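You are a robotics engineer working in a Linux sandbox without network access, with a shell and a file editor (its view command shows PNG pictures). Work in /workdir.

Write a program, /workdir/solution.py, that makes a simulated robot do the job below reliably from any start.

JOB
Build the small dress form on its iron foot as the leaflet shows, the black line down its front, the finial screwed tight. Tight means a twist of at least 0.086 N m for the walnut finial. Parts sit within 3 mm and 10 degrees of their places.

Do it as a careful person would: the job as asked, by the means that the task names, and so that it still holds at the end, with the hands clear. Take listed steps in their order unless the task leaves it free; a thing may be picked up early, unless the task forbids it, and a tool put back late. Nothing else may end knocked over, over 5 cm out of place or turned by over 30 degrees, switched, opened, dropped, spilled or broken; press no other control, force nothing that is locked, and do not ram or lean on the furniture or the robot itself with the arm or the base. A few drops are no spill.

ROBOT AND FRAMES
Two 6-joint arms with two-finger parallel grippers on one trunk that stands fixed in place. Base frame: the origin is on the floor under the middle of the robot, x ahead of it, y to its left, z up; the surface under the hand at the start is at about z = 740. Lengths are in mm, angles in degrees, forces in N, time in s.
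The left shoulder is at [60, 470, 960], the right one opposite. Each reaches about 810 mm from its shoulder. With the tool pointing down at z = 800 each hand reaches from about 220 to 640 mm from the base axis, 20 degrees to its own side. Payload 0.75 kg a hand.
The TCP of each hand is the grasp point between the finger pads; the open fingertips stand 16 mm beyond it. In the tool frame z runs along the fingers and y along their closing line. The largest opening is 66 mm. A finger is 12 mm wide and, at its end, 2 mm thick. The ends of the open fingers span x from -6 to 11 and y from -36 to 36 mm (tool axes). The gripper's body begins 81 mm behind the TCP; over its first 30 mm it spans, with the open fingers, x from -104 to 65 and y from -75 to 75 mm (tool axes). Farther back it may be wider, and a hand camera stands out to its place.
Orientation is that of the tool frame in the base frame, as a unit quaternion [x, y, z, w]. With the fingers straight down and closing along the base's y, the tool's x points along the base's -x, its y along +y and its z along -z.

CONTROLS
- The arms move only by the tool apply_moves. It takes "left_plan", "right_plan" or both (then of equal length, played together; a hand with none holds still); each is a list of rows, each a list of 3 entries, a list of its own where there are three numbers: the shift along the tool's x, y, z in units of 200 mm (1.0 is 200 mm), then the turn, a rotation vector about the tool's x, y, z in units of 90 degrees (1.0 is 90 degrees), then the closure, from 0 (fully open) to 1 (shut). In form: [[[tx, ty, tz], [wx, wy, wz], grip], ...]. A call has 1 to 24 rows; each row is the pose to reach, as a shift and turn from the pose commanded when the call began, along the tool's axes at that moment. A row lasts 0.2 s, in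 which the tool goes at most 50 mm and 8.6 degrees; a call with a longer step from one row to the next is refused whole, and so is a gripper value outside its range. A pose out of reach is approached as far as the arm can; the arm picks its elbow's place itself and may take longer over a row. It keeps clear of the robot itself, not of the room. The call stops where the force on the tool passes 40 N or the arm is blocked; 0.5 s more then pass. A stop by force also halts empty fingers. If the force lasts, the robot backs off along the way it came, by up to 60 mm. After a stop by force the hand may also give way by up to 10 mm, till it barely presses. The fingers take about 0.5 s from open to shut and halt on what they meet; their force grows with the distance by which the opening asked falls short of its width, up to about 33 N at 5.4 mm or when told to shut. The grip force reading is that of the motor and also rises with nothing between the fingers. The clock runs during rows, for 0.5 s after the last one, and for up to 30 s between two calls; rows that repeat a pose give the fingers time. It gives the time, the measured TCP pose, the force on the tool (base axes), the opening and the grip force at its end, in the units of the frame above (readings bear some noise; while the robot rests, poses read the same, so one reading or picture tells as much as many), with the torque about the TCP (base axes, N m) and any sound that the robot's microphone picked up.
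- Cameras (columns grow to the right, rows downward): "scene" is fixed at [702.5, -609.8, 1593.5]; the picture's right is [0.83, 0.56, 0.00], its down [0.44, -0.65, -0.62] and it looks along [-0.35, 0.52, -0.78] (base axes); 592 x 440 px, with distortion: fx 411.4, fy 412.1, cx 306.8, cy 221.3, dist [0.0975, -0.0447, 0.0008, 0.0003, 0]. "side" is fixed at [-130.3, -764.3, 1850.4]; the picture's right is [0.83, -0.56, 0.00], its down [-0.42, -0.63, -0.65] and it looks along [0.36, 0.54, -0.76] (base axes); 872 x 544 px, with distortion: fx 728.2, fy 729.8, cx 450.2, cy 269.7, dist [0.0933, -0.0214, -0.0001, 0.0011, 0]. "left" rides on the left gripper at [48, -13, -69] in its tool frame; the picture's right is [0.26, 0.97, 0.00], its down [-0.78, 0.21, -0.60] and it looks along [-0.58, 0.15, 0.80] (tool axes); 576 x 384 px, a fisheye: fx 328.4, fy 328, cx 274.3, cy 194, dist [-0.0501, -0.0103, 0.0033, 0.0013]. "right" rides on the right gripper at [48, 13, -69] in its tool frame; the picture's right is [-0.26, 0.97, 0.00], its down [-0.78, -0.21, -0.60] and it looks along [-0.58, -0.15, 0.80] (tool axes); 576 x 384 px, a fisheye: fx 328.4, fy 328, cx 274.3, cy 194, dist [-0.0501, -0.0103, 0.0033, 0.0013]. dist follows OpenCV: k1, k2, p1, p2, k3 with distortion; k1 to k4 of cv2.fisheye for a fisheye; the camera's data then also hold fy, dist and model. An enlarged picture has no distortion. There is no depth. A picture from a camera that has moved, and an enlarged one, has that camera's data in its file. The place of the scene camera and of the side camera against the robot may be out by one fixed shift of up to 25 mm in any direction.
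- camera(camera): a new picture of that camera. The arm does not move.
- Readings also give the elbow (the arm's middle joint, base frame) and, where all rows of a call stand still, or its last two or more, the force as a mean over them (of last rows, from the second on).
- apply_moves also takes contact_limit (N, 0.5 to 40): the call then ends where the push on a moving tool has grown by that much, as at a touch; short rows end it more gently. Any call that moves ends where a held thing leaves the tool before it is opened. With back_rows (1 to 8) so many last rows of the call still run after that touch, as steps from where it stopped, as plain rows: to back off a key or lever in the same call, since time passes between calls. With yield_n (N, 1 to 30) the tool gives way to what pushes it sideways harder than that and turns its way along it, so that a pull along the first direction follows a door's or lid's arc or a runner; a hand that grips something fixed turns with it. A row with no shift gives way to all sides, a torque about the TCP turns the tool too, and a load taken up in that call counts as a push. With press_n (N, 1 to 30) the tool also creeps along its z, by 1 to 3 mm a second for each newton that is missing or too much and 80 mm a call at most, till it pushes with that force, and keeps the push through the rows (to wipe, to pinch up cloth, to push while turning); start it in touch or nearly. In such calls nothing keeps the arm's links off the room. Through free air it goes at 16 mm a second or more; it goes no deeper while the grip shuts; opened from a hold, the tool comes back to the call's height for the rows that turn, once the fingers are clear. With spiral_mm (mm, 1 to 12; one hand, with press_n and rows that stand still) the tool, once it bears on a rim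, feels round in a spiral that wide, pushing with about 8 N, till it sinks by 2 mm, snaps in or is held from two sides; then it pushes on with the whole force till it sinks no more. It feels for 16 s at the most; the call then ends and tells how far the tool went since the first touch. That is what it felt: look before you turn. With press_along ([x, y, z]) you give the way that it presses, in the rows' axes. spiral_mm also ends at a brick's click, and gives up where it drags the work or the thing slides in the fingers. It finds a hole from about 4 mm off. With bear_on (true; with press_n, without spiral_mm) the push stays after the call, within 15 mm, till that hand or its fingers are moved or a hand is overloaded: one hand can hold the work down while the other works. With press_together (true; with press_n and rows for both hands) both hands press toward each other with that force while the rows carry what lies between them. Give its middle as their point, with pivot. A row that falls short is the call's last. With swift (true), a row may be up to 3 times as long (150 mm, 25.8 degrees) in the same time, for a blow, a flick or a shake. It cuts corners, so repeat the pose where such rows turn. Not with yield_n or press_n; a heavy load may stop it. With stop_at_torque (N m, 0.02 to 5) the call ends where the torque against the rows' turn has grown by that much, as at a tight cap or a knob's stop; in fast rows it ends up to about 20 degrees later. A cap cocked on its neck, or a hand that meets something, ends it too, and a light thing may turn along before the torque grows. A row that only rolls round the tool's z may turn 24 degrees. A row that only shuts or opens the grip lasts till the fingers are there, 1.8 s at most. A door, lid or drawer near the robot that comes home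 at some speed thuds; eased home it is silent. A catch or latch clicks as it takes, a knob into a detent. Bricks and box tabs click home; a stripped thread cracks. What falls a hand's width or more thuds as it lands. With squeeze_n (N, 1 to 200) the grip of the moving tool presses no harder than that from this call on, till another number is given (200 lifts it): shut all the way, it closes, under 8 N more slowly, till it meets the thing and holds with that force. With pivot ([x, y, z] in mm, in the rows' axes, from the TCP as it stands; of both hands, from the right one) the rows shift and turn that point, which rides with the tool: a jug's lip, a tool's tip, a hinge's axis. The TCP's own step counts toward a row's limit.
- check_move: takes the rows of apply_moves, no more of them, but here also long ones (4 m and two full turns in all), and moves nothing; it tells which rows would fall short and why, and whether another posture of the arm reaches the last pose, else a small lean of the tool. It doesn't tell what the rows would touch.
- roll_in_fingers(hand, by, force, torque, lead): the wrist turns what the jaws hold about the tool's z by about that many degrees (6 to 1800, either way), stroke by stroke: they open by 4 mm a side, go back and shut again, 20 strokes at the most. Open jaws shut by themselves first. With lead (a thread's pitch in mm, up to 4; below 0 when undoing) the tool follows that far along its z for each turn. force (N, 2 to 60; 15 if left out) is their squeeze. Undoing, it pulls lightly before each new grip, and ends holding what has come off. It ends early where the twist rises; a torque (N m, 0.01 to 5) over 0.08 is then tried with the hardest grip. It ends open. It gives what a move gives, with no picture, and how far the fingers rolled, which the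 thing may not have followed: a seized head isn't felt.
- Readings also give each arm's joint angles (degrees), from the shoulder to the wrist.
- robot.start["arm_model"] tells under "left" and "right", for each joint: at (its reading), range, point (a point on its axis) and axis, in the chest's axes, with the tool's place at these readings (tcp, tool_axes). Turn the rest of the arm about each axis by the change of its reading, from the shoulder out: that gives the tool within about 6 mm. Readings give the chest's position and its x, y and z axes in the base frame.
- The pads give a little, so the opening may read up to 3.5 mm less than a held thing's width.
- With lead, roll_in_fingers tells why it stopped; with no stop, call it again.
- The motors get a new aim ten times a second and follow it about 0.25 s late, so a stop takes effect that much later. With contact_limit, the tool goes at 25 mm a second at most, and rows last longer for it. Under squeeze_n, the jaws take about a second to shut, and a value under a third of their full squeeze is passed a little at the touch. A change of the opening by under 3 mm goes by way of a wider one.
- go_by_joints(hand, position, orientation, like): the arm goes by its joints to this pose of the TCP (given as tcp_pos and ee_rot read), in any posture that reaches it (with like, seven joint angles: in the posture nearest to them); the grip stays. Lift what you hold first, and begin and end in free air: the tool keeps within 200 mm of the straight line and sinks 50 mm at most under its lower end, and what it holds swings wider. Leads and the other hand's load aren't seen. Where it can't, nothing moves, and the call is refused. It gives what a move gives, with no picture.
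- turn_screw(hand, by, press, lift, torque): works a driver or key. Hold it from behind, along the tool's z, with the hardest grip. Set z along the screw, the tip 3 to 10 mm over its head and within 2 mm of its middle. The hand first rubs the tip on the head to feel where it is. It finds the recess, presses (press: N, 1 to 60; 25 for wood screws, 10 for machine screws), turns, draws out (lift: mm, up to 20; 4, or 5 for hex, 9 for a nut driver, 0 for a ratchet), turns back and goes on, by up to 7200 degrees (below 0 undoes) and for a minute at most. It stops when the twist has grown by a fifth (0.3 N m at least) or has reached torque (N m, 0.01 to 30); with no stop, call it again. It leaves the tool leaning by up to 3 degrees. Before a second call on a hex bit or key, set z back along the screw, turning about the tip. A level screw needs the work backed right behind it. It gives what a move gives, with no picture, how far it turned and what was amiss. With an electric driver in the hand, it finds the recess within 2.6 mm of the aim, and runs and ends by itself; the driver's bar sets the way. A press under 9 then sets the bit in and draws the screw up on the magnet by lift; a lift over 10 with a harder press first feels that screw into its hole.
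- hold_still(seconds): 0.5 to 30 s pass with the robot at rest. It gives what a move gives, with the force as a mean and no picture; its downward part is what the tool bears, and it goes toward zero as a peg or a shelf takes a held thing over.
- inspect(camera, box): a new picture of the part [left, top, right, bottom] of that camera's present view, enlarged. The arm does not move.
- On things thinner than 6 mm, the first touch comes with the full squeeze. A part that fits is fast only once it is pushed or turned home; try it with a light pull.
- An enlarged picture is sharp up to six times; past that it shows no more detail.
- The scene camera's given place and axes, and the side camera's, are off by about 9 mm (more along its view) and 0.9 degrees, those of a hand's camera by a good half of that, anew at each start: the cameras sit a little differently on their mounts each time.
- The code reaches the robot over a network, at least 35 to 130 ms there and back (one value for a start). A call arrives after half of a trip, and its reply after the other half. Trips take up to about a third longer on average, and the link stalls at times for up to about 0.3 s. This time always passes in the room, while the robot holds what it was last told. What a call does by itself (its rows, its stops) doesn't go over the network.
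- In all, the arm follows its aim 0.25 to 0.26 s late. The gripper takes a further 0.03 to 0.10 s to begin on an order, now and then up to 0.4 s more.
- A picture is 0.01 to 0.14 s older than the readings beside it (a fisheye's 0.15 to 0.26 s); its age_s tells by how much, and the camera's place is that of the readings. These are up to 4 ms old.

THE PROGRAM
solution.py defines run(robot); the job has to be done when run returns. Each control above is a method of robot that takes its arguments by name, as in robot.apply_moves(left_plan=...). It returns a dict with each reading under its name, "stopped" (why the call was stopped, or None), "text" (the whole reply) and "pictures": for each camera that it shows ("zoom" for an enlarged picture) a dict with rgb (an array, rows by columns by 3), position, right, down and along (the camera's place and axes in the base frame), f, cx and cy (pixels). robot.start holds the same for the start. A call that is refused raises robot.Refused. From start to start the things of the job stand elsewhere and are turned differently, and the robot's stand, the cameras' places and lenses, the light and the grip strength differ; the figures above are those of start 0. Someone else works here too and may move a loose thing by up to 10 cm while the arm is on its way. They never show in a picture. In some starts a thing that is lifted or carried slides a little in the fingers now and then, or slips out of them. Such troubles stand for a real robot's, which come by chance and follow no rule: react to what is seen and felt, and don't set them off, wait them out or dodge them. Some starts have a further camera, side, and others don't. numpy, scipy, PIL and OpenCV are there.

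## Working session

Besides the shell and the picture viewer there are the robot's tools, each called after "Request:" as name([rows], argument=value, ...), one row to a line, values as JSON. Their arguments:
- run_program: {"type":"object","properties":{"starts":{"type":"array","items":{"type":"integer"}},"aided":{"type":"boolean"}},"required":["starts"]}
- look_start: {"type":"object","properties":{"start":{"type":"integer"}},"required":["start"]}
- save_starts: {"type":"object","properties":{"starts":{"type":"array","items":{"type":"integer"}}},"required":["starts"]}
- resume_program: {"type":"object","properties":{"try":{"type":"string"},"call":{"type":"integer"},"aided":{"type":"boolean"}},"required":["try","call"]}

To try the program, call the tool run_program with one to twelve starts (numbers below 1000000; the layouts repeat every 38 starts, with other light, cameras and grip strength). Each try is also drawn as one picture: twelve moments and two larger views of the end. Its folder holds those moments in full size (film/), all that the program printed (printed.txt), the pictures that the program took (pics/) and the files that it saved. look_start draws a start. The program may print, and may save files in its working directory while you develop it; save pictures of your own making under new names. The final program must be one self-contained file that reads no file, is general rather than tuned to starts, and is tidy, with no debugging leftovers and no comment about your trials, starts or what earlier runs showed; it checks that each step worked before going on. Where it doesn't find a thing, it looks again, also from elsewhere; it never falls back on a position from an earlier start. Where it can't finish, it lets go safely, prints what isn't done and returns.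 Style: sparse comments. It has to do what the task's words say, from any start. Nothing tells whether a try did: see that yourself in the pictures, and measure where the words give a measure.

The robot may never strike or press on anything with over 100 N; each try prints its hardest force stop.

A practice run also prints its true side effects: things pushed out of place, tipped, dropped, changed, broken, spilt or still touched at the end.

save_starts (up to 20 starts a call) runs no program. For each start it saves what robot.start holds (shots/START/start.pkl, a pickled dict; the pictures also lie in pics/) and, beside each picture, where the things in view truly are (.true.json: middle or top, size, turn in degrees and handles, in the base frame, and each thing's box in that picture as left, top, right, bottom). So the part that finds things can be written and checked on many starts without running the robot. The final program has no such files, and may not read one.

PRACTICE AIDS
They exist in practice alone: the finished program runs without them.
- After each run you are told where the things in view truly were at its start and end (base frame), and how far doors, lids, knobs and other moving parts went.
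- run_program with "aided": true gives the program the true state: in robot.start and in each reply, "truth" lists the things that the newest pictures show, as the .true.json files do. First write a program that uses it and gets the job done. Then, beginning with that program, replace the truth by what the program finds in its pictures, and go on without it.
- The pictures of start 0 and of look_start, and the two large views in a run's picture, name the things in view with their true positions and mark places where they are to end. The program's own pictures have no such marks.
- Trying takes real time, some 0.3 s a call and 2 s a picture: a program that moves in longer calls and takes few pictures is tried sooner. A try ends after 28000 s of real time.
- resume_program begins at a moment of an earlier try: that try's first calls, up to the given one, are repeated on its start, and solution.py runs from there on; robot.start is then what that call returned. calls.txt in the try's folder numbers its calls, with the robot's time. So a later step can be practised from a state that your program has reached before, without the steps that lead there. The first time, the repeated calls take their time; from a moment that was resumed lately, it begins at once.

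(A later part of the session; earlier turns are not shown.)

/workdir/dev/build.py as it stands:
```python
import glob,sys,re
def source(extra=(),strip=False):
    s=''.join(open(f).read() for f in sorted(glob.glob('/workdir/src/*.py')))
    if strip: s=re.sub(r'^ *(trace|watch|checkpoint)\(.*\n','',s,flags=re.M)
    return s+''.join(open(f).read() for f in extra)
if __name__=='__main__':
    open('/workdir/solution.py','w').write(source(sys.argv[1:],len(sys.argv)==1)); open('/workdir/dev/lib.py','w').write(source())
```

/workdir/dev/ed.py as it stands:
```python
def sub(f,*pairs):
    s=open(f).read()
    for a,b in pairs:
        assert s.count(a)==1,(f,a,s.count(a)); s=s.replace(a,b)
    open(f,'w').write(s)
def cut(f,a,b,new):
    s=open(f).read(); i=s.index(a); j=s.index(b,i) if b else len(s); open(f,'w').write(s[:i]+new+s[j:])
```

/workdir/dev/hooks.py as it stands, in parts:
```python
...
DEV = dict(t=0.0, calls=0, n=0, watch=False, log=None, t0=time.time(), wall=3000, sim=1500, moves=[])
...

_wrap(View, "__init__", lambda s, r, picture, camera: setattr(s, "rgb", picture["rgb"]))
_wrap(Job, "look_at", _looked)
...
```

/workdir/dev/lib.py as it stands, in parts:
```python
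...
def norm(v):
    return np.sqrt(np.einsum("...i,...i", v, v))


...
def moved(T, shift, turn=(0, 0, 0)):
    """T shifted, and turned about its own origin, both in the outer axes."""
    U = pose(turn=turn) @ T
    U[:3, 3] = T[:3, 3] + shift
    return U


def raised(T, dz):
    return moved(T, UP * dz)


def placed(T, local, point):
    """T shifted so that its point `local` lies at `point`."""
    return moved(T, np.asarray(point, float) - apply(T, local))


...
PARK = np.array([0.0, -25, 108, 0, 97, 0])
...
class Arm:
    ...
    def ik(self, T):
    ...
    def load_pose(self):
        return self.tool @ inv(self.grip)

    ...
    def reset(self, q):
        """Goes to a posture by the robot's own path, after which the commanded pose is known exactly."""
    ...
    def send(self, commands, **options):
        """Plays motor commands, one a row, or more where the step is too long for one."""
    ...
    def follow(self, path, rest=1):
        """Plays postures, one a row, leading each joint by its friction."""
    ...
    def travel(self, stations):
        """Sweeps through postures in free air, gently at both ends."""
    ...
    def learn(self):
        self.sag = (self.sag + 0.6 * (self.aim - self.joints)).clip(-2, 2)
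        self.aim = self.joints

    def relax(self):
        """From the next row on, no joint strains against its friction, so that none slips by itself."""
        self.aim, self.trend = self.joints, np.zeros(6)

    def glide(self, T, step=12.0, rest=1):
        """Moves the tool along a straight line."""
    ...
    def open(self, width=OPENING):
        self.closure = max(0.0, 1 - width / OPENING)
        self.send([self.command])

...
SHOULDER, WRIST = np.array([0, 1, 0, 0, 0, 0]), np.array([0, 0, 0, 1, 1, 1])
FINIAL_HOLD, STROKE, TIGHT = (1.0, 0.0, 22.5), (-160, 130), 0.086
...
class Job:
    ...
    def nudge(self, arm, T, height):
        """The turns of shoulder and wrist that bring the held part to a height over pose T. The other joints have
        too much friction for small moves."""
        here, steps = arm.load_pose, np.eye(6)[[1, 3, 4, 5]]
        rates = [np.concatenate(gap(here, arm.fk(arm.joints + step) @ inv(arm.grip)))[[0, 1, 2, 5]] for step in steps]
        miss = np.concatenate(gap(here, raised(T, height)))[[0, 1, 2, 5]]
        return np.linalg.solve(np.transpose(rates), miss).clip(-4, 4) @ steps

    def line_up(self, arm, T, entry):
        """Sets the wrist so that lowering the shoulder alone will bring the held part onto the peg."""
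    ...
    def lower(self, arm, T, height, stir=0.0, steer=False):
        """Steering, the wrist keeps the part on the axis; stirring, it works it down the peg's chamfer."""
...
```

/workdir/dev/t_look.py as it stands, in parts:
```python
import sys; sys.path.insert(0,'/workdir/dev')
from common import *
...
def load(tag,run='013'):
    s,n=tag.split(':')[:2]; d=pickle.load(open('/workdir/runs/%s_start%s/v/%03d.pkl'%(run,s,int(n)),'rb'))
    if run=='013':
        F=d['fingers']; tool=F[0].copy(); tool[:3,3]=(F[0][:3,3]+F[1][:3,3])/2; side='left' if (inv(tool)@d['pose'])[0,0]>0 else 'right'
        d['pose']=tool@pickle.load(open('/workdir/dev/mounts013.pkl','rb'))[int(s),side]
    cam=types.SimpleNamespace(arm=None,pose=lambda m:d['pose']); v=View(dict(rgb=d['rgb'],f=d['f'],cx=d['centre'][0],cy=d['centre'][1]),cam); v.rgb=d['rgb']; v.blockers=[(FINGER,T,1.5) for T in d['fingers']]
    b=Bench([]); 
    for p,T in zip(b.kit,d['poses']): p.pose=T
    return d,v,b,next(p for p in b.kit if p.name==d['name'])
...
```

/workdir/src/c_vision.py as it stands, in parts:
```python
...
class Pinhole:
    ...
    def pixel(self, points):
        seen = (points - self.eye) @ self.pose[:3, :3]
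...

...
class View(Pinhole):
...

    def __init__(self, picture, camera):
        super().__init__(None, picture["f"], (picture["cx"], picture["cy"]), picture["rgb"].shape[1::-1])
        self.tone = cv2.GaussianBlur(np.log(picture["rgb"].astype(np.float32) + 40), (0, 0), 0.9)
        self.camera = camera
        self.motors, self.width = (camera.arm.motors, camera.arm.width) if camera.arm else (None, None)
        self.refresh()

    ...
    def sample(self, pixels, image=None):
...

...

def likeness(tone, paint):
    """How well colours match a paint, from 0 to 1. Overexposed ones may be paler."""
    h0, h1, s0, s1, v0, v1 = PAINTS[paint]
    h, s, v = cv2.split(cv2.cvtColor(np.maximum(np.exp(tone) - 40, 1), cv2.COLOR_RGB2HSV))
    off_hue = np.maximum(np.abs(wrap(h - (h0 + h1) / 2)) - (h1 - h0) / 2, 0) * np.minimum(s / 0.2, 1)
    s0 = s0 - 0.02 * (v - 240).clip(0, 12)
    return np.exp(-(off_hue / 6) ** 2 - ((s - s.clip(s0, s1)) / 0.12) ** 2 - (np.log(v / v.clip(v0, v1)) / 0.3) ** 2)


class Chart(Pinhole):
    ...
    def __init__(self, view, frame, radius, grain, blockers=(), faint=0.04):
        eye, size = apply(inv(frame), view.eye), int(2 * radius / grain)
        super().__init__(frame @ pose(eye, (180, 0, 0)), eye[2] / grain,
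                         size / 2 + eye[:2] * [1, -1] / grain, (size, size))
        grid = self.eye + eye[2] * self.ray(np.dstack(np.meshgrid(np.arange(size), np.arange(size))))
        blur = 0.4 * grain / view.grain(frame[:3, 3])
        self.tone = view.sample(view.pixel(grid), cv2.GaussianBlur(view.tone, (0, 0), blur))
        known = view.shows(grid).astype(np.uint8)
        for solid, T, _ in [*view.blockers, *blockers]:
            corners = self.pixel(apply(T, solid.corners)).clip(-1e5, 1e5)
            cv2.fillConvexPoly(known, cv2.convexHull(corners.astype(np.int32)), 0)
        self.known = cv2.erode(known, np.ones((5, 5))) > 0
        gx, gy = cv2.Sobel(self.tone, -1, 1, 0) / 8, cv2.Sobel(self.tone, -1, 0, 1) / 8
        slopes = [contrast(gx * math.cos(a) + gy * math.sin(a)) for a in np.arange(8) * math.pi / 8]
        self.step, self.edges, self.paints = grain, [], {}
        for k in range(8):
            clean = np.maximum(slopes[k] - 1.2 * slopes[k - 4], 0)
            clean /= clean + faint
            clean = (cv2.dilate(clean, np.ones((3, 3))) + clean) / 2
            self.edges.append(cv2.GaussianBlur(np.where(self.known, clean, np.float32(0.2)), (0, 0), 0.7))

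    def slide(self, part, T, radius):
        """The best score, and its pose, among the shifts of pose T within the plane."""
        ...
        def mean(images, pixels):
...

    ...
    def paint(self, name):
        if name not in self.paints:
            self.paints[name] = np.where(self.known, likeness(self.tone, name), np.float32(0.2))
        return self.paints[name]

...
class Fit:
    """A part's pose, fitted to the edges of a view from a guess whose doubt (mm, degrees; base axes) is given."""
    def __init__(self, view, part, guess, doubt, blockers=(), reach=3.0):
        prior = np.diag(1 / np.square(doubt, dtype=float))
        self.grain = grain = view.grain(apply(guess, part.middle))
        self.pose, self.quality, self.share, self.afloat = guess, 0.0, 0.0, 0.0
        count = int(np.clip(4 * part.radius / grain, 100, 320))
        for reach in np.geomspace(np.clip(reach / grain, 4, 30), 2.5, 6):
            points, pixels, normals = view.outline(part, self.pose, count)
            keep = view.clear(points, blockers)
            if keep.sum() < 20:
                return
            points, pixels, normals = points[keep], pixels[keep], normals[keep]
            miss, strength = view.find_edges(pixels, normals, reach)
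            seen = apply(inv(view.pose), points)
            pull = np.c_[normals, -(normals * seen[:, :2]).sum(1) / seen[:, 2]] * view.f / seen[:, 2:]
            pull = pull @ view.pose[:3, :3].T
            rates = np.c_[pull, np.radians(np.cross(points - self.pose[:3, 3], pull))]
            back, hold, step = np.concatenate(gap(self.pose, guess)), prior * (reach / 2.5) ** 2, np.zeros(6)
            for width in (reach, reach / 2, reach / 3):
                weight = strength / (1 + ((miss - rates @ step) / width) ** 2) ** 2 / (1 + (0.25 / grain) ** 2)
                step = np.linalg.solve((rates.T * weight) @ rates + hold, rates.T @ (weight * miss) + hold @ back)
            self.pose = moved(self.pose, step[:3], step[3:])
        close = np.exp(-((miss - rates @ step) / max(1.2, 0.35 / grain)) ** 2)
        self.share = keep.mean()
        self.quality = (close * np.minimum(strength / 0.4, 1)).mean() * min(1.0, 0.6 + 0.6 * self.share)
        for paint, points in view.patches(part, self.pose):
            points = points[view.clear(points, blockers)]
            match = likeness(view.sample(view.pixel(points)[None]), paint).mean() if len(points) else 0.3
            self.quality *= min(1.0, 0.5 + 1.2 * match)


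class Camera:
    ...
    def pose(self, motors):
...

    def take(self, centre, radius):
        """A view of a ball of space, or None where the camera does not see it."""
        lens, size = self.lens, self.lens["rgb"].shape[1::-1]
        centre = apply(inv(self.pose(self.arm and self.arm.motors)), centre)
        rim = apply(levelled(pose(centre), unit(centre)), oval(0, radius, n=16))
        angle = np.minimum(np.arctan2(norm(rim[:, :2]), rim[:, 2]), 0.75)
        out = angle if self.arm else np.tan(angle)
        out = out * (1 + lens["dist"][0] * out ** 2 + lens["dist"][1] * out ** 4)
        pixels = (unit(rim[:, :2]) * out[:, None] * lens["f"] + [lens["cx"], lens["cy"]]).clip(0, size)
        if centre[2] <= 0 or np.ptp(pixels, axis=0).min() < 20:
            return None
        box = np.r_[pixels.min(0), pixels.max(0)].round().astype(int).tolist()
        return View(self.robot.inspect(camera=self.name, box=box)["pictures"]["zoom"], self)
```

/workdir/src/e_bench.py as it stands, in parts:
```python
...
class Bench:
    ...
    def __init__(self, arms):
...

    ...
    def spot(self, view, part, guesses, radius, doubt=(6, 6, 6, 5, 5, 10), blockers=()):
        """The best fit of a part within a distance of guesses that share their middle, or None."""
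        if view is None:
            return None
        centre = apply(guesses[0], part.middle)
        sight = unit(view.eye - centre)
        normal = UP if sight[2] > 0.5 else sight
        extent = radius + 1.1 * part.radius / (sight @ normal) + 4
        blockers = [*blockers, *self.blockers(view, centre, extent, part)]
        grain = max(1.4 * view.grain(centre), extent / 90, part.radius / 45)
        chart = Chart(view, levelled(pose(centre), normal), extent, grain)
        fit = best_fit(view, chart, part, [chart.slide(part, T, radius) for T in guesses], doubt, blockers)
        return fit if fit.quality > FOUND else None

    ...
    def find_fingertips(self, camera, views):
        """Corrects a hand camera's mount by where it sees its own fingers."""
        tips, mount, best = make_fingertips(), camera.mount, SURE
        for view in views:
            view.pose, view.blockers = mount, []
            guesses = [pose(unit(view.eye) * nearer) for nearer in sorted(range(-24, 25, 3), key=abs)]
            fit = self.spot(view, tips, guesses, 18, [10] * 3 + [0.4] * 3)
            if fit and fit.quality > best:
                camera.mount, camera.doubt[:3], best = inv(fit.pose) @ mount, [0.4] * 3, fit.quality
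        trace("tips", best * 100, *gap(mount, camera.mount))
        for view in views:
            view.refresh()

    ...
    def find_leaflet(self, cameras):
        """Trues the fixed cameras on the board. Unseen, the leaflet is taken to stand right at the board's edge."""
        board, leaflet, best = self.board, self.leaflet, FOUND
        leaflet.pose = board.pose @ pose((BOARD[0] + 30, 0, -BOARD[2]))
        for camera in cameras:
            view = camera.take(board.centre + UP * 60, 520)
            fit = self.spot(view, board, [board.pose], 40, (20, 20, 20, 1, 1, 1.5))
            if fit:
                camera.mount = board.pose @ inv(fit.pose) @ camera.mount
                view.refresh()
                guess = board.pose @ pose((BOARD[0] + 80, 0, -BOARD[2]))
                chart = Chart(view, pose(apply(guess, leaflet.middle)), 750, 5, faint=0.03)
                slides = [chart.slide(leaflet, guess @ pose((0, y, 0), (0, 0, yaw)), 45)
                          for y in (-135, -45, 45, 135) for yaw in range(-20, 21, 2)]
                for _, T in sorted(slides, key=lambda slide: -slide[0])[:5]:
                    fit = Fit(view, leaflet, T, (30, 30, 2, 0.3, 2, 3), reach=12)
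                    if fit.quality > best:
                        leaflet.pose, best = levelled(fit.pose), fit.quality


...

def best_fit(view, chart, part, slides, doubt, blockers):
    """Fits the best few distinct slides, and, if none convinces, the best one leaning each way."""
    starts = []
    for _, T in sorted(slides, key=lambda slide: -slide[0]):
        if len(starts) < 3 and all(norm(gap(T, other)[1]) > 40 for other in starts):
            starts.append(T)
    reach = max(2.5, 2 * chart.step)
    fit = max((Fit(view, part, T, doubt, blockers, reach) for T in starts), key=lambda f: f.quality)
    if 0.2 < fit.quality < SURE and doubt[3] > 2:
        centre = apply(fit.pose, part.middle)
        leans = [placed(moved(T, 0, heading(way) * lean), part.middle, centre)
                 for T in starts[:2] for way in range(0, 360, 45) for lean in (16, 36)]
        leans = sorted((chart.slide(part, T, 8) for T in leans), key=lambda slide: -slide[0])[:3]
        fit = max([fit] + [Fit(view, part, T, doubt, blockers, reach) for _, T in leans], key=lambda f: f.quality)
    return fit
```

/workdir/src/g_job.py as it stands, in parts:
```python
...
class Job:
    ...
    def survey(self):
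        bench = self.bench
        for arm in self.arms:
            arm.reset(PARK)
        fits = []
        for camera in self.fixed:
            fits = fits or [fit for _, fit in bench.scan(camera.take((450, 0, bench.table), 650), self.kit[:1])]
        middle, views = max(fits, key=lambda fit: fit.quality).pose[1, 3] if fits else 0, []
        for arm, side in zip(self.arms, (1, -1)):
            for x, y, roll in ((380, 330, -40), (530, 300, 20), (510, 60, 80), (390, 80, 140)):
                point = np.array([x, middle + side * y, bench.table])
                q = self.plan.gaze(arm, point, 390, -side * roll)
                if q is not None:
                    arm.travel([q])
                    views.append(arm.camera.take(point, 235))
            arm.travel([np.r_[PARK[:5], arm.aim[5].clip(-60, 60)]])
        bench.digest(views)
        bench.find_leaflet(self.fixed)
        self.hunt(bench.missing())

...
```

View /tmp/m.png

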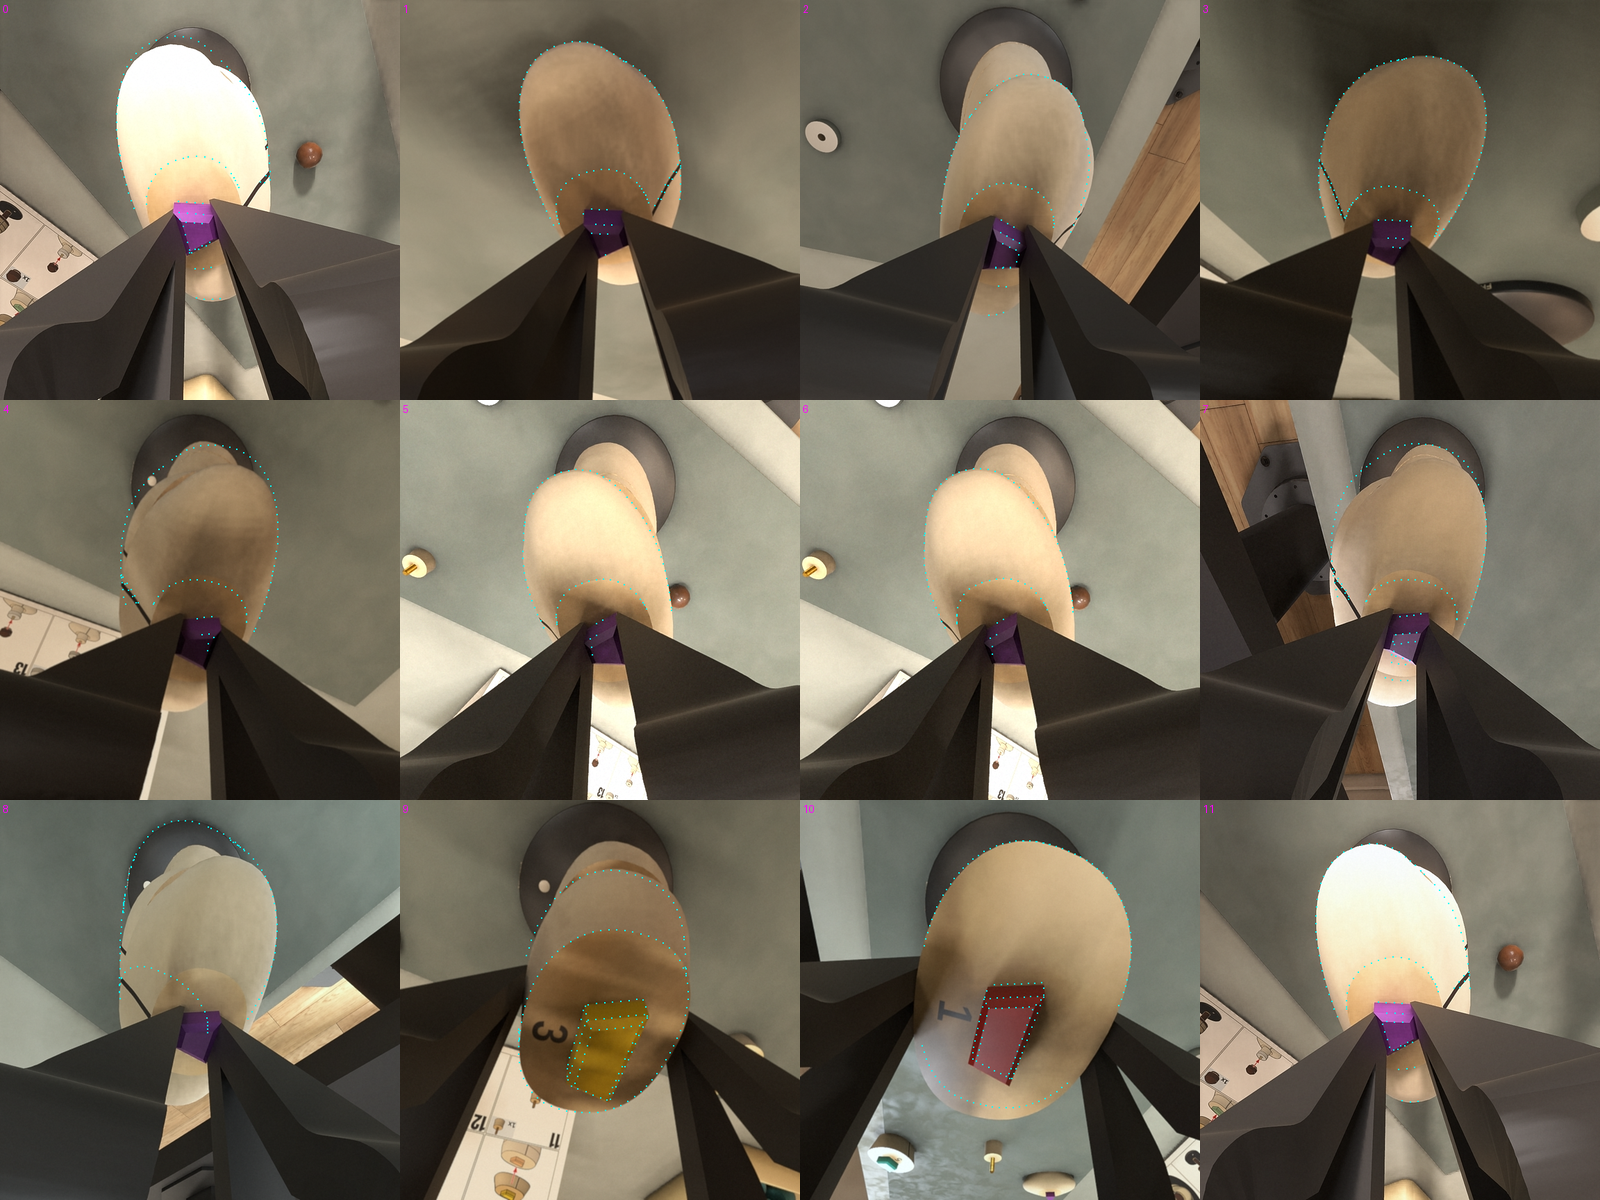

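```bash
cd /workdir && cat > /tmp/e.py <<'E'
import sys; sys.path.insert(0,'/workdir/dev')
from ed import *
sub('src/c_vision.py',('''    def __init__(self, picture, camera):
''','''    def __init__(self, picture, camera, shaded=False):
'''),('''        self.camera = camera
''','''        self.camera, self.shaded = camera, shaded
'''),('''def likeness(tone, paint):
    """How well colours match a paint, from 0 to 1. Overexposed ones may be paler."""
''','''def likeness(tone, paint, shaded):
    """How well colours match a paint, from 0 to 1. Overexposed ones may be paler, those under the hand darker."""
'''),('''    s0 = s0 - 0.02 * (v - 240).clip(0, 12)
''','''    s0, v0 = s0 - 0.02 * (v - 240).clip(0, 12), v0 * (0.4 if shaded else 1)
'''),('''        self.step, self.edges, self.paints = grain, [], {}
''','''        self.step, self.shaded, self.edges, self.paints = grain, view.shaded, [], {}
'''),('likeness(self.tone, name)','likeness(self.tone, name, self.shaded)'),
('''            match = likeness(view.sample(view.pixel(points)[None]), paint).mean() if len(points) else 0.3
''','''            match = likeness(view.sample(view.pixel(points)[None]), paint, view.shaded).mean() if len(points) else 0.3
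'''),('''["pictures"]["zoom"], self)''','''["pictures"]["zoom"], self, norm(centre) < 220)'''))
sub('src/e_bench.py',('''        fit = best_fit(view, chart, part, [chart.slide(part, T, radius) for T in guesses], doubt, blockers)
''','''        slides = [chart.slide(part, T, radius) for T in guesses]
        fit = best([best_fit(view, chart, part, slides, doubt, blockers), Fit(view, part, guesses[0], doubt, blockers, 2)])
        for _ in range(2 * view.shaded):
            if 0.2 < fit.quality < 0.8:
                shifts = [sight * nearer for nearer in (0, 3, -3, 7, -7)] + [*chart.pose[:3, :2].T, *-chart.pose[:3, :2].T]
                fit = best([fit] + [Fit(view, part, moved(fit.pose, shift), doubt, blockers, 1.5) for shift in shifts])
'''),('''def best_fit(view''','''def best(fits):
    return max(fits, key=lambda fit: fit.quality)


def best_fit(view'''),
('max((Fit(view, part, T, doubt, blockers, reach) for T in starts), key=lambda f: f.quality)','best(Fit(view, part, T, doubt, blockers, reach) for T in starts)'),
('max([fit] + [Fit(view, part, T, doubt, blockers, reach) for _, T in leans], key=lambda f: f.quality)','best([fit] + [Fit(view, part, T, doubt, blockers, reach) for _, T in leans])'),
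('tips, mount, best = make','tips, mount, needed = make'),('fit.quality > best:\n                camera.mount, camera.doubt[:3], best','fit.quality > needed:\n                camera.mount, camera.doubt[:3], needed'),('best * 100','needed * 100'),
('board, leaflet, best = self','board, leaflet, needed = self'),('fit.quality > best:\n                        leaflet.pose, best','fit.quality > needed:\n                        leaflet.pose, needed'))
sub('src/g_job.py',('max(fits, key=lambda fit: fit.quality).pose','best(fits).pose'))
sub('dev/hooks.py',('lambda s, r, picture, camera: setattr','lambda s, r, picture, *a: setattr'))
sub('dev/t_look.py',("cy=d['centre'][1]),cam)","cy=d['centre'][1]),cam,True)"))
E
python3 /tmp/e.py; time python3 dev/t_look.py 013 1:51 3:50 9:59 10:55 10:63 12:58 12:69 15:51 18:53 10:34 5:22 1:61 1:56 1:66 1:73 10:58 10:68 10:73 10:78 10:83 10:88 10:94 12:64 12:75 18:59 5:28
```

```text
1:51 shoulder (9,) ('q0.72 s0.52', array([ 0.09,  0.94, -1.91]), array([ 0.12,  0.16, -0.24]))
3:50 shoulder (9,) ('q0.90 s0.55', array([-0.02,  1.41, -0.63]), array([0.59, 1.66, 0.21]))
9:59 shoulder (9,) ('q0.67 s0.48', array([0.01, 0.38, 1.62]), array([-0.15, -0.22,  0.17]))
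10:55 shoulder (9,) ('q0.90 s0.59', array([0.23, 0.53, 1.44]), array([-0.48,  0.49,  0.  ]))
10:63 shoulder (9,) ('q0.70 s0.43', array([0.9 , 0.13, 1.95]), array([-0.41,  0.42,  0.22]))
12:58 shoulder (9,) ('q0.72 s0.40', array([0.5 , 0.47, 0.08]), array([-0.61,  0.48, -0.25]))
12:69 shoulder (9,) ('q0.74 s0.41', array([0.52, 0.85, 0.93]), array([ 0.29,  0.42, -0.25]))
15:51 shoulder (9,) ('q0.73 s0.54', array([-0.44, -1.13,  2.08]), array([-1.21,  0.26, -0.63]))
18:53 shoulder (9,) ('q0.69 s0.42', array([-0.26,  0.62,  0.49]), array([-0.13, -0.51,  0.23]))
10:34 belly (9,) ('q0.85 s0.97', array([-0.3 ,  0.03,  5.94]), array([-1.77,  0.02,  0.49]))
5:22 hem (9,) ('q0.97 s0.87', array([ 0.74, -0.15, 10.21]), array([-1.39, -3.26, -0.27]))
1:61 shoulder (9,) ('q0.75 s0.53', array([ 0.42,  1.04, -1.64]), array([-0.18, -0.28, -0.19]))
1:56 shoulder (9,) ('q0.72 s0.50', array([ 0.14,  1.11, -2.28]), array([ 0.02,  0.26, -0.34]))
1:66 shoulder (9,) ('q0.72 s0.50', array([-0.42,  0.28, -1.64]), array([-0.01,  0.87, -0.38]))
1:73 shoulder (9,) ('q0.83 s0.56', array([ 0.63,  0.62, -1.15]), array([-0.13,  0.56,  0.18]))
10:58 shoulder (9,) ('q0.74 s0.46', array([-0.47, -0.07,  4.3 ]), array([-0.17,  0.42,  0.1 ]))
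10:68 shoulder (9,) ('q0.74 s0.43', array([1.57, 0.3 , 1.95]), array([-0.4 ,  0.44,  0.49]))
10:73 shoulder (9,) ('q0.73 s0.42', array([ 0.48, -0.  ,  2.05]), array([-0.48,  0.18,  0.27]))
10:78 shoulder (9,) ('q0.73 s0.44', array([1.11, 0.19, 1.65]), array([-0.42,  0.36,  0.2 ]))
10:83 shoulder (9,) ('q0.70 s0.42', array([1.47, 0.2 , 1.68]), array([-0.43, -0.08,  0.2 ]))
10:88 shoulder (9,) ('q0.74 s0.42', array([1.  , 0.17, 1.48]), array([-0.36,  0.23,  0.21]))
10:94 shoulder (9,) ('q0.69 s0.43', array([1.02, 0.07, 2.13]), array([-0.51,  0.08, -0.13]))
12:64 shoulder (9,) ('q0.72 s0.41', array([0.57, 0.67, 0.77]), array([ 0.23, -0.04, -0.01]))
12:75 shoulder (9,) ('q0.74 s0.42', array([0.26, 0.39, 0.88]), array([ 0.38, -0.09, -0.13]))
18:59 shoulder (9,) ('q0.68 s0.40', array([0.04, 0.24, 0.9 ]), array([-0.11, -0.84,  0.03]))
5:28 hem (9,) ('q0.52 s0.88', array([0.36, 1.03, 7.05]), array([-2.87, -0.6 ,  0.13]))
real	0m12.806s
user	0m12.787s
sys	0m0.098s
```

```bash
cd /workdir && for s in 1 3 15 18 12 16; do echo "--- $s"; awk '/TAKE ring/{f=1} f' runs/013_start$s/log.txt | awk '/twist/{exit} 1' | tail -n 400 | grep -vE "closed w|put |hunted" | sed 's/\[ */[/g; s/  */ /g' | cut -c1-110 | awk '/SEATED ring/{g=1} g' | head -n $([ $s = 12 -o $s = 16 ] && echo 24 || echo 14); done
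```

```text
--- 1
 756.3 c511 SEATED ring [-0. -0.2 0.1] [0.9 -0.3 0.6]
 756.3 c511 == TAKE finial right grip(z15 y117 l0 o49) [346.8 -94.4 752.2]
 759.4 c513 look 94 right finial q0.83 s1.00 [0.1 0.5 -1.5] [0.9 0.4 0.2]
 768.9 c520 look 95 right finial q0.87 s0.69 [-0.7 -0.9 -1. ] [-0.3 1. -0.1]
 770.1 c521 trim [-0.8 0.8 -0.8] [-0.5 0.6 14.7] [0. 0.4 -0.2]
 770.9 c522 trim [-0.1 -1.8 -0.5] [-2.4 -1.5 15.1] [-0.4 0.8 -0.1]
 773.0 c524 lower 5 0 [1. 0.9 9.3] [-0.4 0.8 -0. ]
 776.4 c525 lower 4 3 [1.5 1.3 8.9] [-0.6 0.9 0.1]
 779.8 c526 lower 1 5 [2.3 2.4 8.3] [-0.5 1. 0.3]
 782.1 c529 look 96 right finial q0.87 s0.69 [-0.1 -0.5 0.4] [-0.6 0.5 -0.6]
 783.4 c530 trim [-0.2 0.9 0.7] [-0.1 0.1 14.8] [-0.1 -0.1 0.2]
 784.1 c531 trim [-0.2 -0.3 0.7] [-1.2 -0.6 15. ] [-0.2 0.1 0.2]
 785.5 c532 lower 5 0 [1.1 1. 6.9] [-0.5 0.7 0. ]
 785.5 c533 look 97 right finial q0.88 s0.68 [-0.1 0. -0. ] [0.1 0.4 -0.7]
--- 3
 542.5 c392 SEATED ring [0.3 0.2 0.3] [0.4 0. 0.5]
 542.5 c392 == TAKE finial left grip(z15 y267 l0 o49) [345.8 142.9 748.8]
 546.4 c394 look 67 left finial q0.83 s1.00 [0.5 -0.5 -1.4] [0.4 -1.4 -2.1]
 555.4 c401 look 68 left finial q0.70 s0.61 [0.1 -0.6 -1.1] [0.9 -0.3 -0.1]
 556.4 c402 trim [0.7 0.5 -0.2] [-0.5 -0.5 13.8] [0.2 0.2 -0.1]
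 557.2 c403 trim [0.7 -0. -0.2] [-1. -0.2 13.8] [0.3 0.4 -0.1]
 559.3 c405 lower 5 0 [1.7 -0.3 8.3] [0.9 0.8 0.3]
 562.6 c406 lower 4 3 [3.1 -1.7 4.6] [0.9 1.1 0.2]
 562.6 c407 look 69 left finial q0.77 s0.61 [0.1 0. -0.1] [0.8 -0.2 -0.1]
 562.6 c407 engaged? [3.3 -1.6 4.5] [1.7 0.9 0. ]
 564.1 c408 lower 3 0.0 [0.6 -0.5 4.5] [2. 1.5 -0.1]
 572.2 c415 look 70 left finial q0.85 s1.00 [-2. 1.7 0.2] [0.4 -0.9 2.7]
 573.3 c416 trim [0.3 0.6 0.2] [0.4 -0.5 0.6] [-0.1 0. 0. ]
 574.0 c417 trim [0.3 0.3 0.2] [0.2 -0.5 0.2] [-0.1 0. 0. ]
--- 15
 608.1 c401 SEATED ring [-0.6 0.5 0.5] [-0.1 -0.3 -0. ]
 608.1 c401 == TAKE finial left grip(z16 y232 l-12 o49) [308. 37.6 749.8]
 613.9 c403 look 67 left finial q0.85 s1.00 [-0.5 1.2 -1.4] [-0.5 0.1 -0.2]
 622.0 c410 look 68 left finial q0.87 s0.67 [0.6 0.2 -0.9] [0.3 -0.2 -0. ]
 628.7 c415 == TAKE finial left grip(z15 y267 l0 o49) [343. -28.7 749.2]
 631.0 c417 look 69 left finial q0.87 s1.00 [-0.5 -1.9 0.4] [-2.6 2. 2.3]
 641.1 c424 look 70 left finial q0.84 s0.60 [0.2 -0.1 0.3] [0.4 -0.2 -0.1]
 642.5 c425 trim [-0.4 2.1 0.1] [1.1 -0.6 14.6] [-0.1 -0. 0.1]
 643.4 c426 trim [0.5 1.8 0.2] [0.2 -1. 14.6] [-0.3 0.1 0.1]
 645.8 c428 lower 5 0 [1.2 -0.3 5.6] [1.1 1.2 0. ]
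 645.8 c429 look 71 left finial q0.84 s0.60 [-0. 0. 0.] [0.1 0. 0.4]
 645.8 c429 engaged? [1.1 -0.3 5.6] [1.2 1.2 0.4]
 647.5 c430 lower 3 0.0 [1.4 -0.7 5.4] [1.2 1.3 -0. ]
 656.1 c437 look 72 left finial q0.78 s1.00 [-0.9 1. -0.1] [-0.8 0.5 -0.5]
--- 18
 602.0 c417 SEATED ring [-0.1 0.1 0.5] [-0.2 -0.4 0.1]
 602.0 c417 == TAKE finial left grip(z15 y296 l0 o49) [412.1 53. 750.8]
 605.1 c419 look 73 left finial q0.88 s1.00 [1.6 0.1 -1.3] [0.2 -1.9 -0.9]
 614.9 c427 look 74 left finial q0.89 s0.67 [-0.1 0.1 -1. ] [-0. 0. 0.2]
 615.9 c428 trim [-0.2 0.5 -0.1] [-0.1 0.3 13.7] [-0.1 0.1 -0. ]
 617.3 c429 lower 5 0 [1.1 -0.7 5.1] [0.5 0.9 -0.1]
 617.3 c430 look 75 left finial q0.89 s0.67 [0.1 -0. -0.1] [-0. -0.1 0.2]
 617.3 c430 engaged? [1.1 -0.7 5. ] [0.4 0.8 0.1]
 618.8 c431 lower 3 0.0 [0.8 -0.4 5.1] [0.6 1. 0.1]
 626.1 c437 look 76 left finial q0.78 s1.00 [-1. 0.9 -0.3] [-0. -0.2 0.5]
 626.1 c437 trim [1.2 1.5 0.2] [0.5 -1.9 0.4] [0.6 1.2 -0. ]
 627.0 c438 trim [-0. 1.1 0.6] [1. -0.6 0.4] [1. 1.1 0.1]
--- 12
 950.6 c648 SEATED ring [-0.1 -0.3 0.7] [0.2 -0.2 -0.4]
 950.6 c648 == TAKE finial right grip(z16 y146 l-30 o49) [435.1 -32. 750. ]
 957.9 c651 look 128 right finial q0.79 s1.00 [0.2 -0.5 -0.3] [1. -0.2 0.8]
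 965.2 c658 look 129 right finial q0.73 s0.69 [1. -0.5 0.6] [0.1 -0.1 0.3]
 971.8 c663 == TAKE finial right grip(z15 y419 l0 o49) [355.1 21.9 750.2]
 975.4 c665 look 130 right finial q0.81 s1.00 [-0.1 2.2 1.1] [3.8 -2.2 -2. ]
 985.8 c673 look 131 right finial q0.74 s0.68 [0.2 0.3 1.7] [0.1 -0.2 -0.2]
 987.3 c674 trim [-0.8 0.6 0.1] [-0.8 0.4 14.7] [0.1 0.2 0.1]
 988.1 c675 trim [0.4 -1.4 0.2] [-1.4 -1.9 14.8] [-0.4 0.4 0. ]
 990.3 c677 lower 5 0 [1.7 1. 4.9] [-0.8 0.9 0.1]
 990.3 c678 look 132 right finial q0.63 s0.60 [6.1 -1.5 4.2] [0.9 -36.3 1. ]
 990.3 c678 engaged? [7.8 -0.5 9.2] [0.1 -35.4 0.9]
 993.3 c681 look 133 right finial q0.71 s0.60 [0.3 0.3 0.1] [1. -1. 2.2]
 993.3 c681 TROUBLE the finial has shifted in the fingers
 993.3 c681 TROUBLE there is no place for the finial
 993.3 c681 TROUBLE there is no place for the finial
 993.3 c681 TROUBLE there is no place for the finial
 993.3 c681 TROUBLE there is no place for the finial
 993.3 c681 TROUBLE there is no place for the finial
 993.3 c681 TROUBLE there is no place for the finial
 993.3 c681 TROUBLE there is no place for the finial
 993.3 c681 TROUBLE there is no place for the finial
 993.3 c681 TROUBLE there is no place for the finial
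 993.3 c681 TROUBLE there is no place for the finial
--- 16
 654.4 c430 SEATED ring [0.1 0.2 0.4] [0.1 0.3 -0.1]
 654.4 c430 == TAKE finial right grip(z15 y377 l0 o49) [349.6 44.3 748.9]
 658.7 c432 look 70 right finial q0.83 s1.00 [0.1 0.6 1.3] [1.5 -0.1 -0.7]
 669.2 c439 look 71 right finial q0.56 s0.71 [-1.4 -1.6 1.7] [-11.8 11.2 0.5]
 670.6 c440 trim [0.1 1.2 0.8] [-0. -0.2 16.5] [-0.5 -0. 0.2]
 671.5 c441 trim [-0.4 -1. 1.2] [-2.1 -0.7 16.2] [-0.5 0.4 0.3]
 673.7 c443 lower 5 0 [1.5 0.4 5.7] [-1.1 1.4 -0.3]
 673.7 c444 look 72 right finial q0.62 s0.71 [-7.5 4.3 -0.5] [16.8 2.5 1.8]
 673.7 c444 engaged? [-6. 4.7 5.2] [15.6 3.9 1.8]
 676.6 c447 look 73 right finial q0.64 s0.73 [-0.2 0.1 0.1] [0.3 0.4 0.1]
 678.0 c448 trim [-1.2 1.6 1.1] [-0.3 1.3 15.4] [0.3 0.1 0.4]
 678.9 c449 trim [-0.4 1.5 -0.2] [0.1 0.6 15.6] [0.2 -0.1 0. ]
 681.1 c451 lower 5 0 [0.2 -0.8 12.2] [-0.6 0.5 -0.1]
 684.6 c452 lower 4 3 [0.6 -0. 8.8] [-0.9 1.1 0.6]
 688.0 c453 lower 1 5 [1.4 1.6 -0.1] [-1.3 2.1 0.3]
 688.0 c454 look 74 right finial q0.56 s0.76 [2.8 -4.7 4.4] [-2.1 34.9 2.9]
 688.0 c454 engaged? [4.2 -3.1 4.3] [-3.3 36.9 3.6]
 691.7 c457 look 75 right finial q0.78 s0.75 [-0.3 3.5 2.7] [4.6 -15.5 3.7]
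 693.4 c458 trim [2.7 1. -1. ] [1.6 -1.2 15.3] [-0.1 -0.5 -0. ]
 694.2 c459 trim [1.8 -0.7 -0.8] [0. -2.1 15.1] [-0.2 -0. -0.2]
 696.5 c461 lower 5 0 [3.4 0.6 14.7] [-0.4 -0.5 0.3]
 700.0 c462 lower 4 3 [6. 1. 13.9] [-0.4 -0.4 0.3]
 703.4 c463 lower 1 5 [8.1 0.9 13.8] [-0.6 -0.8 0.2]
 704.8 c464 SOUND heard: thud, thud
```

```bash
cd /workdir && cat > dev/mv2.py <<'E'
import sys,pickle,numpy as np
np.set_printoptions(precision=2,suppress=True,linewidth=200,floatmode='fixed',sign=' ')
p=None
for m in pickle.load(open('/workdir/runs/%s/moves.pkl'%sys.argv[1],'rb')):
    if int(sys.argv[2])<=m['c']<=int(sys.argv[3]):
        print(m['c'],m['n'],'dc',(m['command']-p['command'])[:5],'dm',(m['motors']-p['motors'])[:5],'c-m',(m['command']-m['motors'])[:5],[w for w in m['who'] if w not in('send','follow','run','work','step')][-1])
    p=m
E
python3 dev/mv2.py 013_start1 519 532; echo; python3 dev/mv2.py 013_start12 672 677; echo; python3 dev/mv2.py 013_start15 423 428;  echo; python3 dev/mv2.py 013_start16 438 443
```

```text
519 3 dc [ 0.73 -0.74  3.49 -0.03 -2.64] dm [ 0.20 -1.04  3.76 -0.02 -2.72] c-m [ 0.44 -1.49 -0.34  0.02  0.17] glide
521 3 dc [ 0.26 -0.86  2.79 -0.37 -2.84] dm [ 0.27 -0.45  2.12 -0.11 -2.18] c-m [ 0.43 -1.90  0.33 -0.24 -0.49] glide
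522 1 dc [-0.31  1.00 -0.99  0.08  0.90] dm [-0.01 -0.13  0.12 -0.16  0.57] c-m [ 0.14 -0.77 -0.78  0.00 -0.16] line_up
523 1 dc [ 0.00  0.00  0.00 -0.01 -0.38] dm [ 0.00  0.10 -0.21 -0.05 -0.14] c-m [ 0.14 -0.87 -0.56  0.03 -0.40] line_up
524 4 dc [ 0.00  1.99  0.00  0.00  0.00] dm [ 0.00  0.68  0.14  0.04 -0.57] c-m [ 0.13  0.44 -0.71 -0.01  0.17] lower
525 14 dc [ 0.00  0.03  0.00  0.00  0.00] dm [ 0.04  0.34 -0.44 -0.06  0.33] c-m [ 0.09  0.13 -0.26  0.05 -0.16] lower
526 14 dc [ 0.00  0.67  0.00  0.00  0.00] dm [ 0.00  0.34 -0.40  0.11  0.10] c-m [ 0.09  0.46  0.14 -0.06 -0.26] lower
527 4 dc [ 0.14  0.10 -5.49  0.15  4.00] dm [ 0.01  1.06 -4.51  0.01  3.92] c-m [ 0.22 -0.49 -0.84  0.08 -0.18] glide
528 2 dc [-0.05 -3.63  4.54 -0.22 -3.02] dm [ 0.05 -2.32  3.67 -0.15 -2.94] c-m [ 0.13 -1.80  0.03  0.01 -0.26] glide
530 3 dc [-0.45 -0.97  3.17  0.39 -2.94] dm [-0.04 -0.99  3.10  0.11 -2.90] c-m [-0.28 -1.78  0.10  0.29 -0.29] glide
531 1 dc [ 0.36  0.69 -0.53 -0.27  0.41] dm [-0.02 -0.07  0.07  0.05  0.26] c-m [ 0.11 -1.02 -0.50 -0.03 -0.14] line_up
532 4 dc [ 0.00  1.89  0.00  0.00  0.00] dm [-0.03  0.94  0.11  0.05 -0.44] c-m [ 0.13 -0.08 -0.61 -0.08  0.30] lower

672 4 dc [-0.04  0.32  3.28  0.03 -2.50] dm [-0.05 -0.28  2.86  0.12 -2.14] c-m [-0.32 -1.16  0.18  0.11 -0.16] glide
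674 4 dc [-0.06  0.07  2.61  0.06 -2.01] dm [-0.06  0.05  2.58  0.23 -1.86] c-m [-0.31 -1.15  0.21 -0.07 -0.30] glide
675 1 dc [ 0.28  0.00 -0.58 -0.13  0.47] dm [-0.05 -0.07  0.10 -0.22  0.41] c-m [ 0.02 -1.07 -0.46  0.02 -0.23] line_up
676 1 dc [ 0.00  0.00  0.00  0.11 -0.31] dm [-0.03  0.05 -0.16  0.04 -0.13] c-m [ 0.06 -1.12 -0.30  0.10 -0.41] line_up
677 4 dc [ 0.00  1.99  0.00  0.00  0.00] dm [-0.02  1.26  0.08  0.06 -0.40] c-m [ 0.07 -0.39 -0.38  0.04 -0.02] lower

423 4 dc [-0.03 -0.29  3.08 -0.08 -2.44] dm [-0.03 -0.27  2.95 -0.16 -2.32] c-m [ 0.35 -1.69 -0.10 -0.09 -0.22] glide
425 3 dc [ 0.20 -0.39  2.36 -0.34 -2.02] dm [ 0.26 -0.13  2.01 -0.34 -1.94] c-m [ 0.29 -1.94  0.25 -0.10 -0.29] glide
426 1 dc [-0.21  0.90 -0.80 -0.13  0.69] dm [ 0.00 -0.06  0.08 -0.23  0.00] c-m [ 0.08 -0.98 -0.63  0.00  0.39] line_up
427 1 dc [ 0.00  0.00  0.00  0.13  0.28] dm [-0.04 -0.11  0.12  0.29  0.54] c-m [ 0.13 -0.88 -0.74 -0.16  0.14] line_up
428 4 dc [ 0.00  1.82  0.00  0.00  0.00] dm [ 0.09  1.39 -0.27 -0.10  0.05] c-m [ 0.04 -0.44 -0.47 -0.06  0.08] lower

438 3 dc [ 0.71 -0.14  2.89 -0.10 -2.48] dm [ 0.22 -0.34  2.88  0.06 -2.62] c-m [ 0.41 -1.26 -0.63 -0.12  0.22] glide
440 3 dc [ -2.97 -12.42  21.02   5.42 -23.90] dm [ -2.22 -12.04  20.19   4.79 -23.03] c-m [-0.34 -1.64  0.19  0.51 -0.65] glide
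441 1 dc [ 0.46  0.85 -1.14 -0.45  1.15] dm [-0.03 -0.09  0.12  0.18  0.44] c-m [ 0.14 -0.70 -1.06 -0.13  0.06] line_up
442 1 dc [ 0.00  0.00  0.00 -0.10 -0.25] dm [ 0.00 -0.04  0.00 -0.32  0.03] c-m [ 0.14 -0.66 -1.06  0.09 -0.22] line_up
443 4 dc [ 0.00  2.04  0.00  0.00  0.00] dm [ 0.03  1.54 -0.18  0.05 -0.28] c-m [ 0.11 -0.16 -0.88  0.04  0.06] lower
```

```bash
cd /workdir && cat dev/x3.py | head -20; cat > dev/x4.py <<'E'


def _main(robot):
    job = Job(robot)
    arm = job.arms[1]
    arm.reset(PARK)
    arm.grip = placed(pose(turn=(0, 180, 0)), FINIAL_HOLD, (0, 0, 0))
    rng = np.random.default_rng(1)
    base = pose((350, -190, 1024), (0, 0, 44))
    arm.travel([arm.ik(raised(base, 34) @ arm.grip)])
    rec = []

    def err(T):
        return job.nudge(arm, T, 10)[3:5] * 3.88

    def dither(goal, amps):
        arm.follow([goal + a * np.array([0, 0, 0, 1, 1, 0]) for a in amps] + [goal], 0)
    for k in range(48):
        mode = k % 4
        T = moved(base, np.r_[rng.uniform(-15, 15, 2), 0])
        arm.glide(raised(T, 34) @ arm.grip); arm.learn()
        arm.glide(raised(T, 22) @ arm.grip, 7); arm.learn()
        arm.glide(raised(T, 14) @ arm.grip, 4, 0)
        E = [err(T)]
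        if mode == 0:
            job.line_up(arm, T, 10); E.append(err(T))
        else:
            arm.relax()
            c = arm.motors + arm.sag
            for i in range(4):
                d = job.nudge(arm, T, 10) * WRIST
                W = np.array([0, 0, 0, 1, 1, 0])
                if mode == 1:
                    c = c + d
                    arm.send([c + a * W for a in (0.9, -0.7, 0.5, -0.3, 0)])
                elif mode == 2:
                    c = c + d
                    arm.send([c + a * W for a in (-1, -1, -0.66, -0.33, 0, 0)])
                else:
                    c = np.where(WRIST, arm.motors + d + [0, 0, 0, 0, -0.1, 0], c)
                    arm.send([c + np.sign(d) * W * 0.3 * (np.abs(d) > 0.08), c])
                E.append(err(T))
            arm.aim = arm.command + arm.offset - arm.sag
        h0 = arm.load_pose[2, 3] - T[2, 3]
        h = job.lower(arm, T, 7)
        E.append(err(T))
        rec.append((mode, np.array(E), h0, h))
    pickle.dump(rec, open("rec.pkl", "wb"))


DEV["main"] = _main
E
python3 dev/build.py dev/hooks.py dev/x4.py
```

```text
DEV.update(watch=True, wall=800, sim=1e9, keep=False)
def show(arm, r):
    trace("rolled", arm.motors[5], "lag", 10 * (arm.motors - arm.command), "w", arm.width, "F", r[arm.side + "_wrist_force"], "T", r[arm.side + "_wrist_torque"], "g", r[arm.side + "_grip_force"], arm.tool[:3, 3])
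def roll(arm, angle, step=22.9, **options):
    n = math.ceil(abs(angle - arm.command[5]) / step)
    path = list(np.linspace(arm.command, np.r_[arm.command[:5], angle], n + 1)[1:])
    k = min(24, int(170 / step))
    for first in range(0, n, k):
        try:
            r = arm.send(path[first:first + k], **options)
        except Trouble as t:
            trace(DEV["last"]["text"], [k for k in DEV["last"]], path[first][5], path[1][5] - path[0][5])
            return False
        show(arm, r)
    arm.aim = arm.joints
    return True
def main(robot):
    job = restore("/workdir/runs/008_start7/state/0526_step.pkl", robot)
    arm = job.plan.builder; part = job.kit[12]
    grip = job.plan.mounting_grip(part, part.pose)
```

Request:
run_program(starts=[1,12])

```text
start 1: the program ran to its end; ended at 466 s after 355 calls; force stops 0; side effects: none; picture: runs/015_start1/film.png
truly, at the start (base frame, mm): black iron foot middle [504.0, -142.0, 763.0], turned -107.0 degrees; walnut column middle [319.0, -52.0, 781.0], turned 8.0 degrees; walnut hem plate middle [335.0, 197.0, 760.0], turned -118.0 degrees; linen hem section middle [376.0, -558.0, 763.0], turned -36.0 degrees; linen hip section middle [314.0, 73.0, 765.0], turned 81.0 degrees; linen belly section middle [494.0, -522.0, 765.0], turned 50.0 degrees; linen waist section middle [428.0, 247.0, 763.0], turned 50.0 degrees; linen rib section middle [304.0, -285.0, 765.0], turned -45.0 degrees; linen bust section middle [545.0, 149.0, 765.0], turned 37.0 degrees; linen shoulder section middle [518.0, -317.0, 765.0], turned -126.0 degrees; linen neck middle [581.0, -442.0, 769.0], turned 39.0 degrees; silver neck ring middle [401.0, 13.0, 754.0], turned -73.0 degrees; walnut finial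 middle [345.0, -94.0, 761.0], turned -173.0 degrees; dress form work board middle [423.0, -155.0, 744.0], turned -89.0 degrees; dress form leaflet middle [752.0, -131.0, 873.0], turned -79.0 degrees
truly, at the end (base frame, mm): black iron foot middle [504.0, -142.0, 763.0], turned -107.0 degrees; walnut column middle [319.0, -52.0, 781.0], turned 8.0 degrees; walnut hem plate middle [335.0, 197.0, 760.0], turned -118.0 degrees; linen hem section middle [376.0, -558.0, 763.0], turned -36.0 degrees; linen hip section middle [314.0, 73.0, 765.0], turned 81.0 degrees; linen belly section middle [494.0, -522.0, 765.0], turned 50.0 degrees; linen waist section middle [428.0, 247.0, 763.0], turned 50.0 degrees; linen rib section middle [304.0, -285.0, 765.0], turned -45.0 degrees; linen bust section middle [545.0, 149.0, 765.0], turned 37.0 degrees; linen shoulder section middle [518.0, -317.0, 765.0], turned -126.0 degrees; linen neck middle [581.0, -442.0, 769.0], turned 39.0 degrees; silver neck ring middle [401.0, 13.0, 754.0], turned -73.0 degrees; walnut finial middle [345.0, -94.0, 761.0], turned -173.0 degrees; dress form work board middle [423.0, -155.0, 744.0], turned -89.0 degrees; dress form leaflet middle [752.0, -131.0, 873.0], turned -79.0 degrees

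start 12: the program ran to its end; ended at 477 s after 353 calls; force stops 0; side effects: none; picture: runs/015_start12/film.png
truly, at the start (base frame, mm): black iron foot middle [555.0, -67.0, 763.0], turned 47.0 degrees; walnut column middle [488.0, 311.0, 781.0], turned 36.0 degrees; walnut hem plate middle [532.0, 229.0, 760.0], turned -176.0 degrees; linen hem section middle [339.0, -88.0, 765.0], turned 176.0 degrees; linen hip section middle [455.0, 89.0, 765.0], turned -111.0 degrees; linen belly section middle [523.0, -429.0, 765.0], turned 168.0 degrees; linen waist section middle [323.0, 286.0, 765.0], turned 145.0 degrees; linen rib section middle [598.0, -209.0, 765.0], turned 169.0 degrees; linen bust section middle [356.0, 181.0, 765.0], turned 170.0 degrees; linen shoulder section middle [454.0, -277.0, 765.0], turned -139.0 degrees; linen neck middle [426.0, -113.0, 769.0], turned 18.0 degrees; silver neck ring middle [370.0, -286.0, 754.0], turned 56.0 degrees; walnut finial middle [434.0, -28.0, 761.0], turned 152.0 degrees; dress form work board middle [456.0, -58.0, 744.0], turned -90.0 degrees
truly, at the end (base frame, mm): black iron foot middle [555.0, -67.0, 763.0], turned 47.0 degrees; walnut column middle [488.0, 311.0, 781.0], turned 36.0 degrees; walnut hem plate middle [532.0, 229.0, 760.0], turned -176.0 degrees; linen hem section middle [339.0, -88.0, 765.0], turned 176.0 degrees; linen hip section middle [455.0, 89.0, 765.0], turned -111.0 degrees; linen belly section middle [523.0, -429.0, 765.0], turned 168.0 degrees; linen waist section middle [323.0, 286.0, 765.0], turned 145.0 degrees; linen rib section middle [598.0, -209.0, 765.0], turned 169.0 degrees; linen bust section middle [356.0, 181.0, 765.0], turned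 170.0 degrees; linen shoulder section middle [454.0, -277.0, 765.0], turned -139.0 degrees; linen neck middle [426.0, -113.0, 769.0], turned 18.0 degrees; silver neck ring middle [370.0, -286.0, 754.0], turned 56.0 degrees; walnut finial middle [434.0, -28.0, 761.0], turned 152.0 degrees; dress form work board middle [456.0, -58.0, 744.0], turned -90.0 degrees
```

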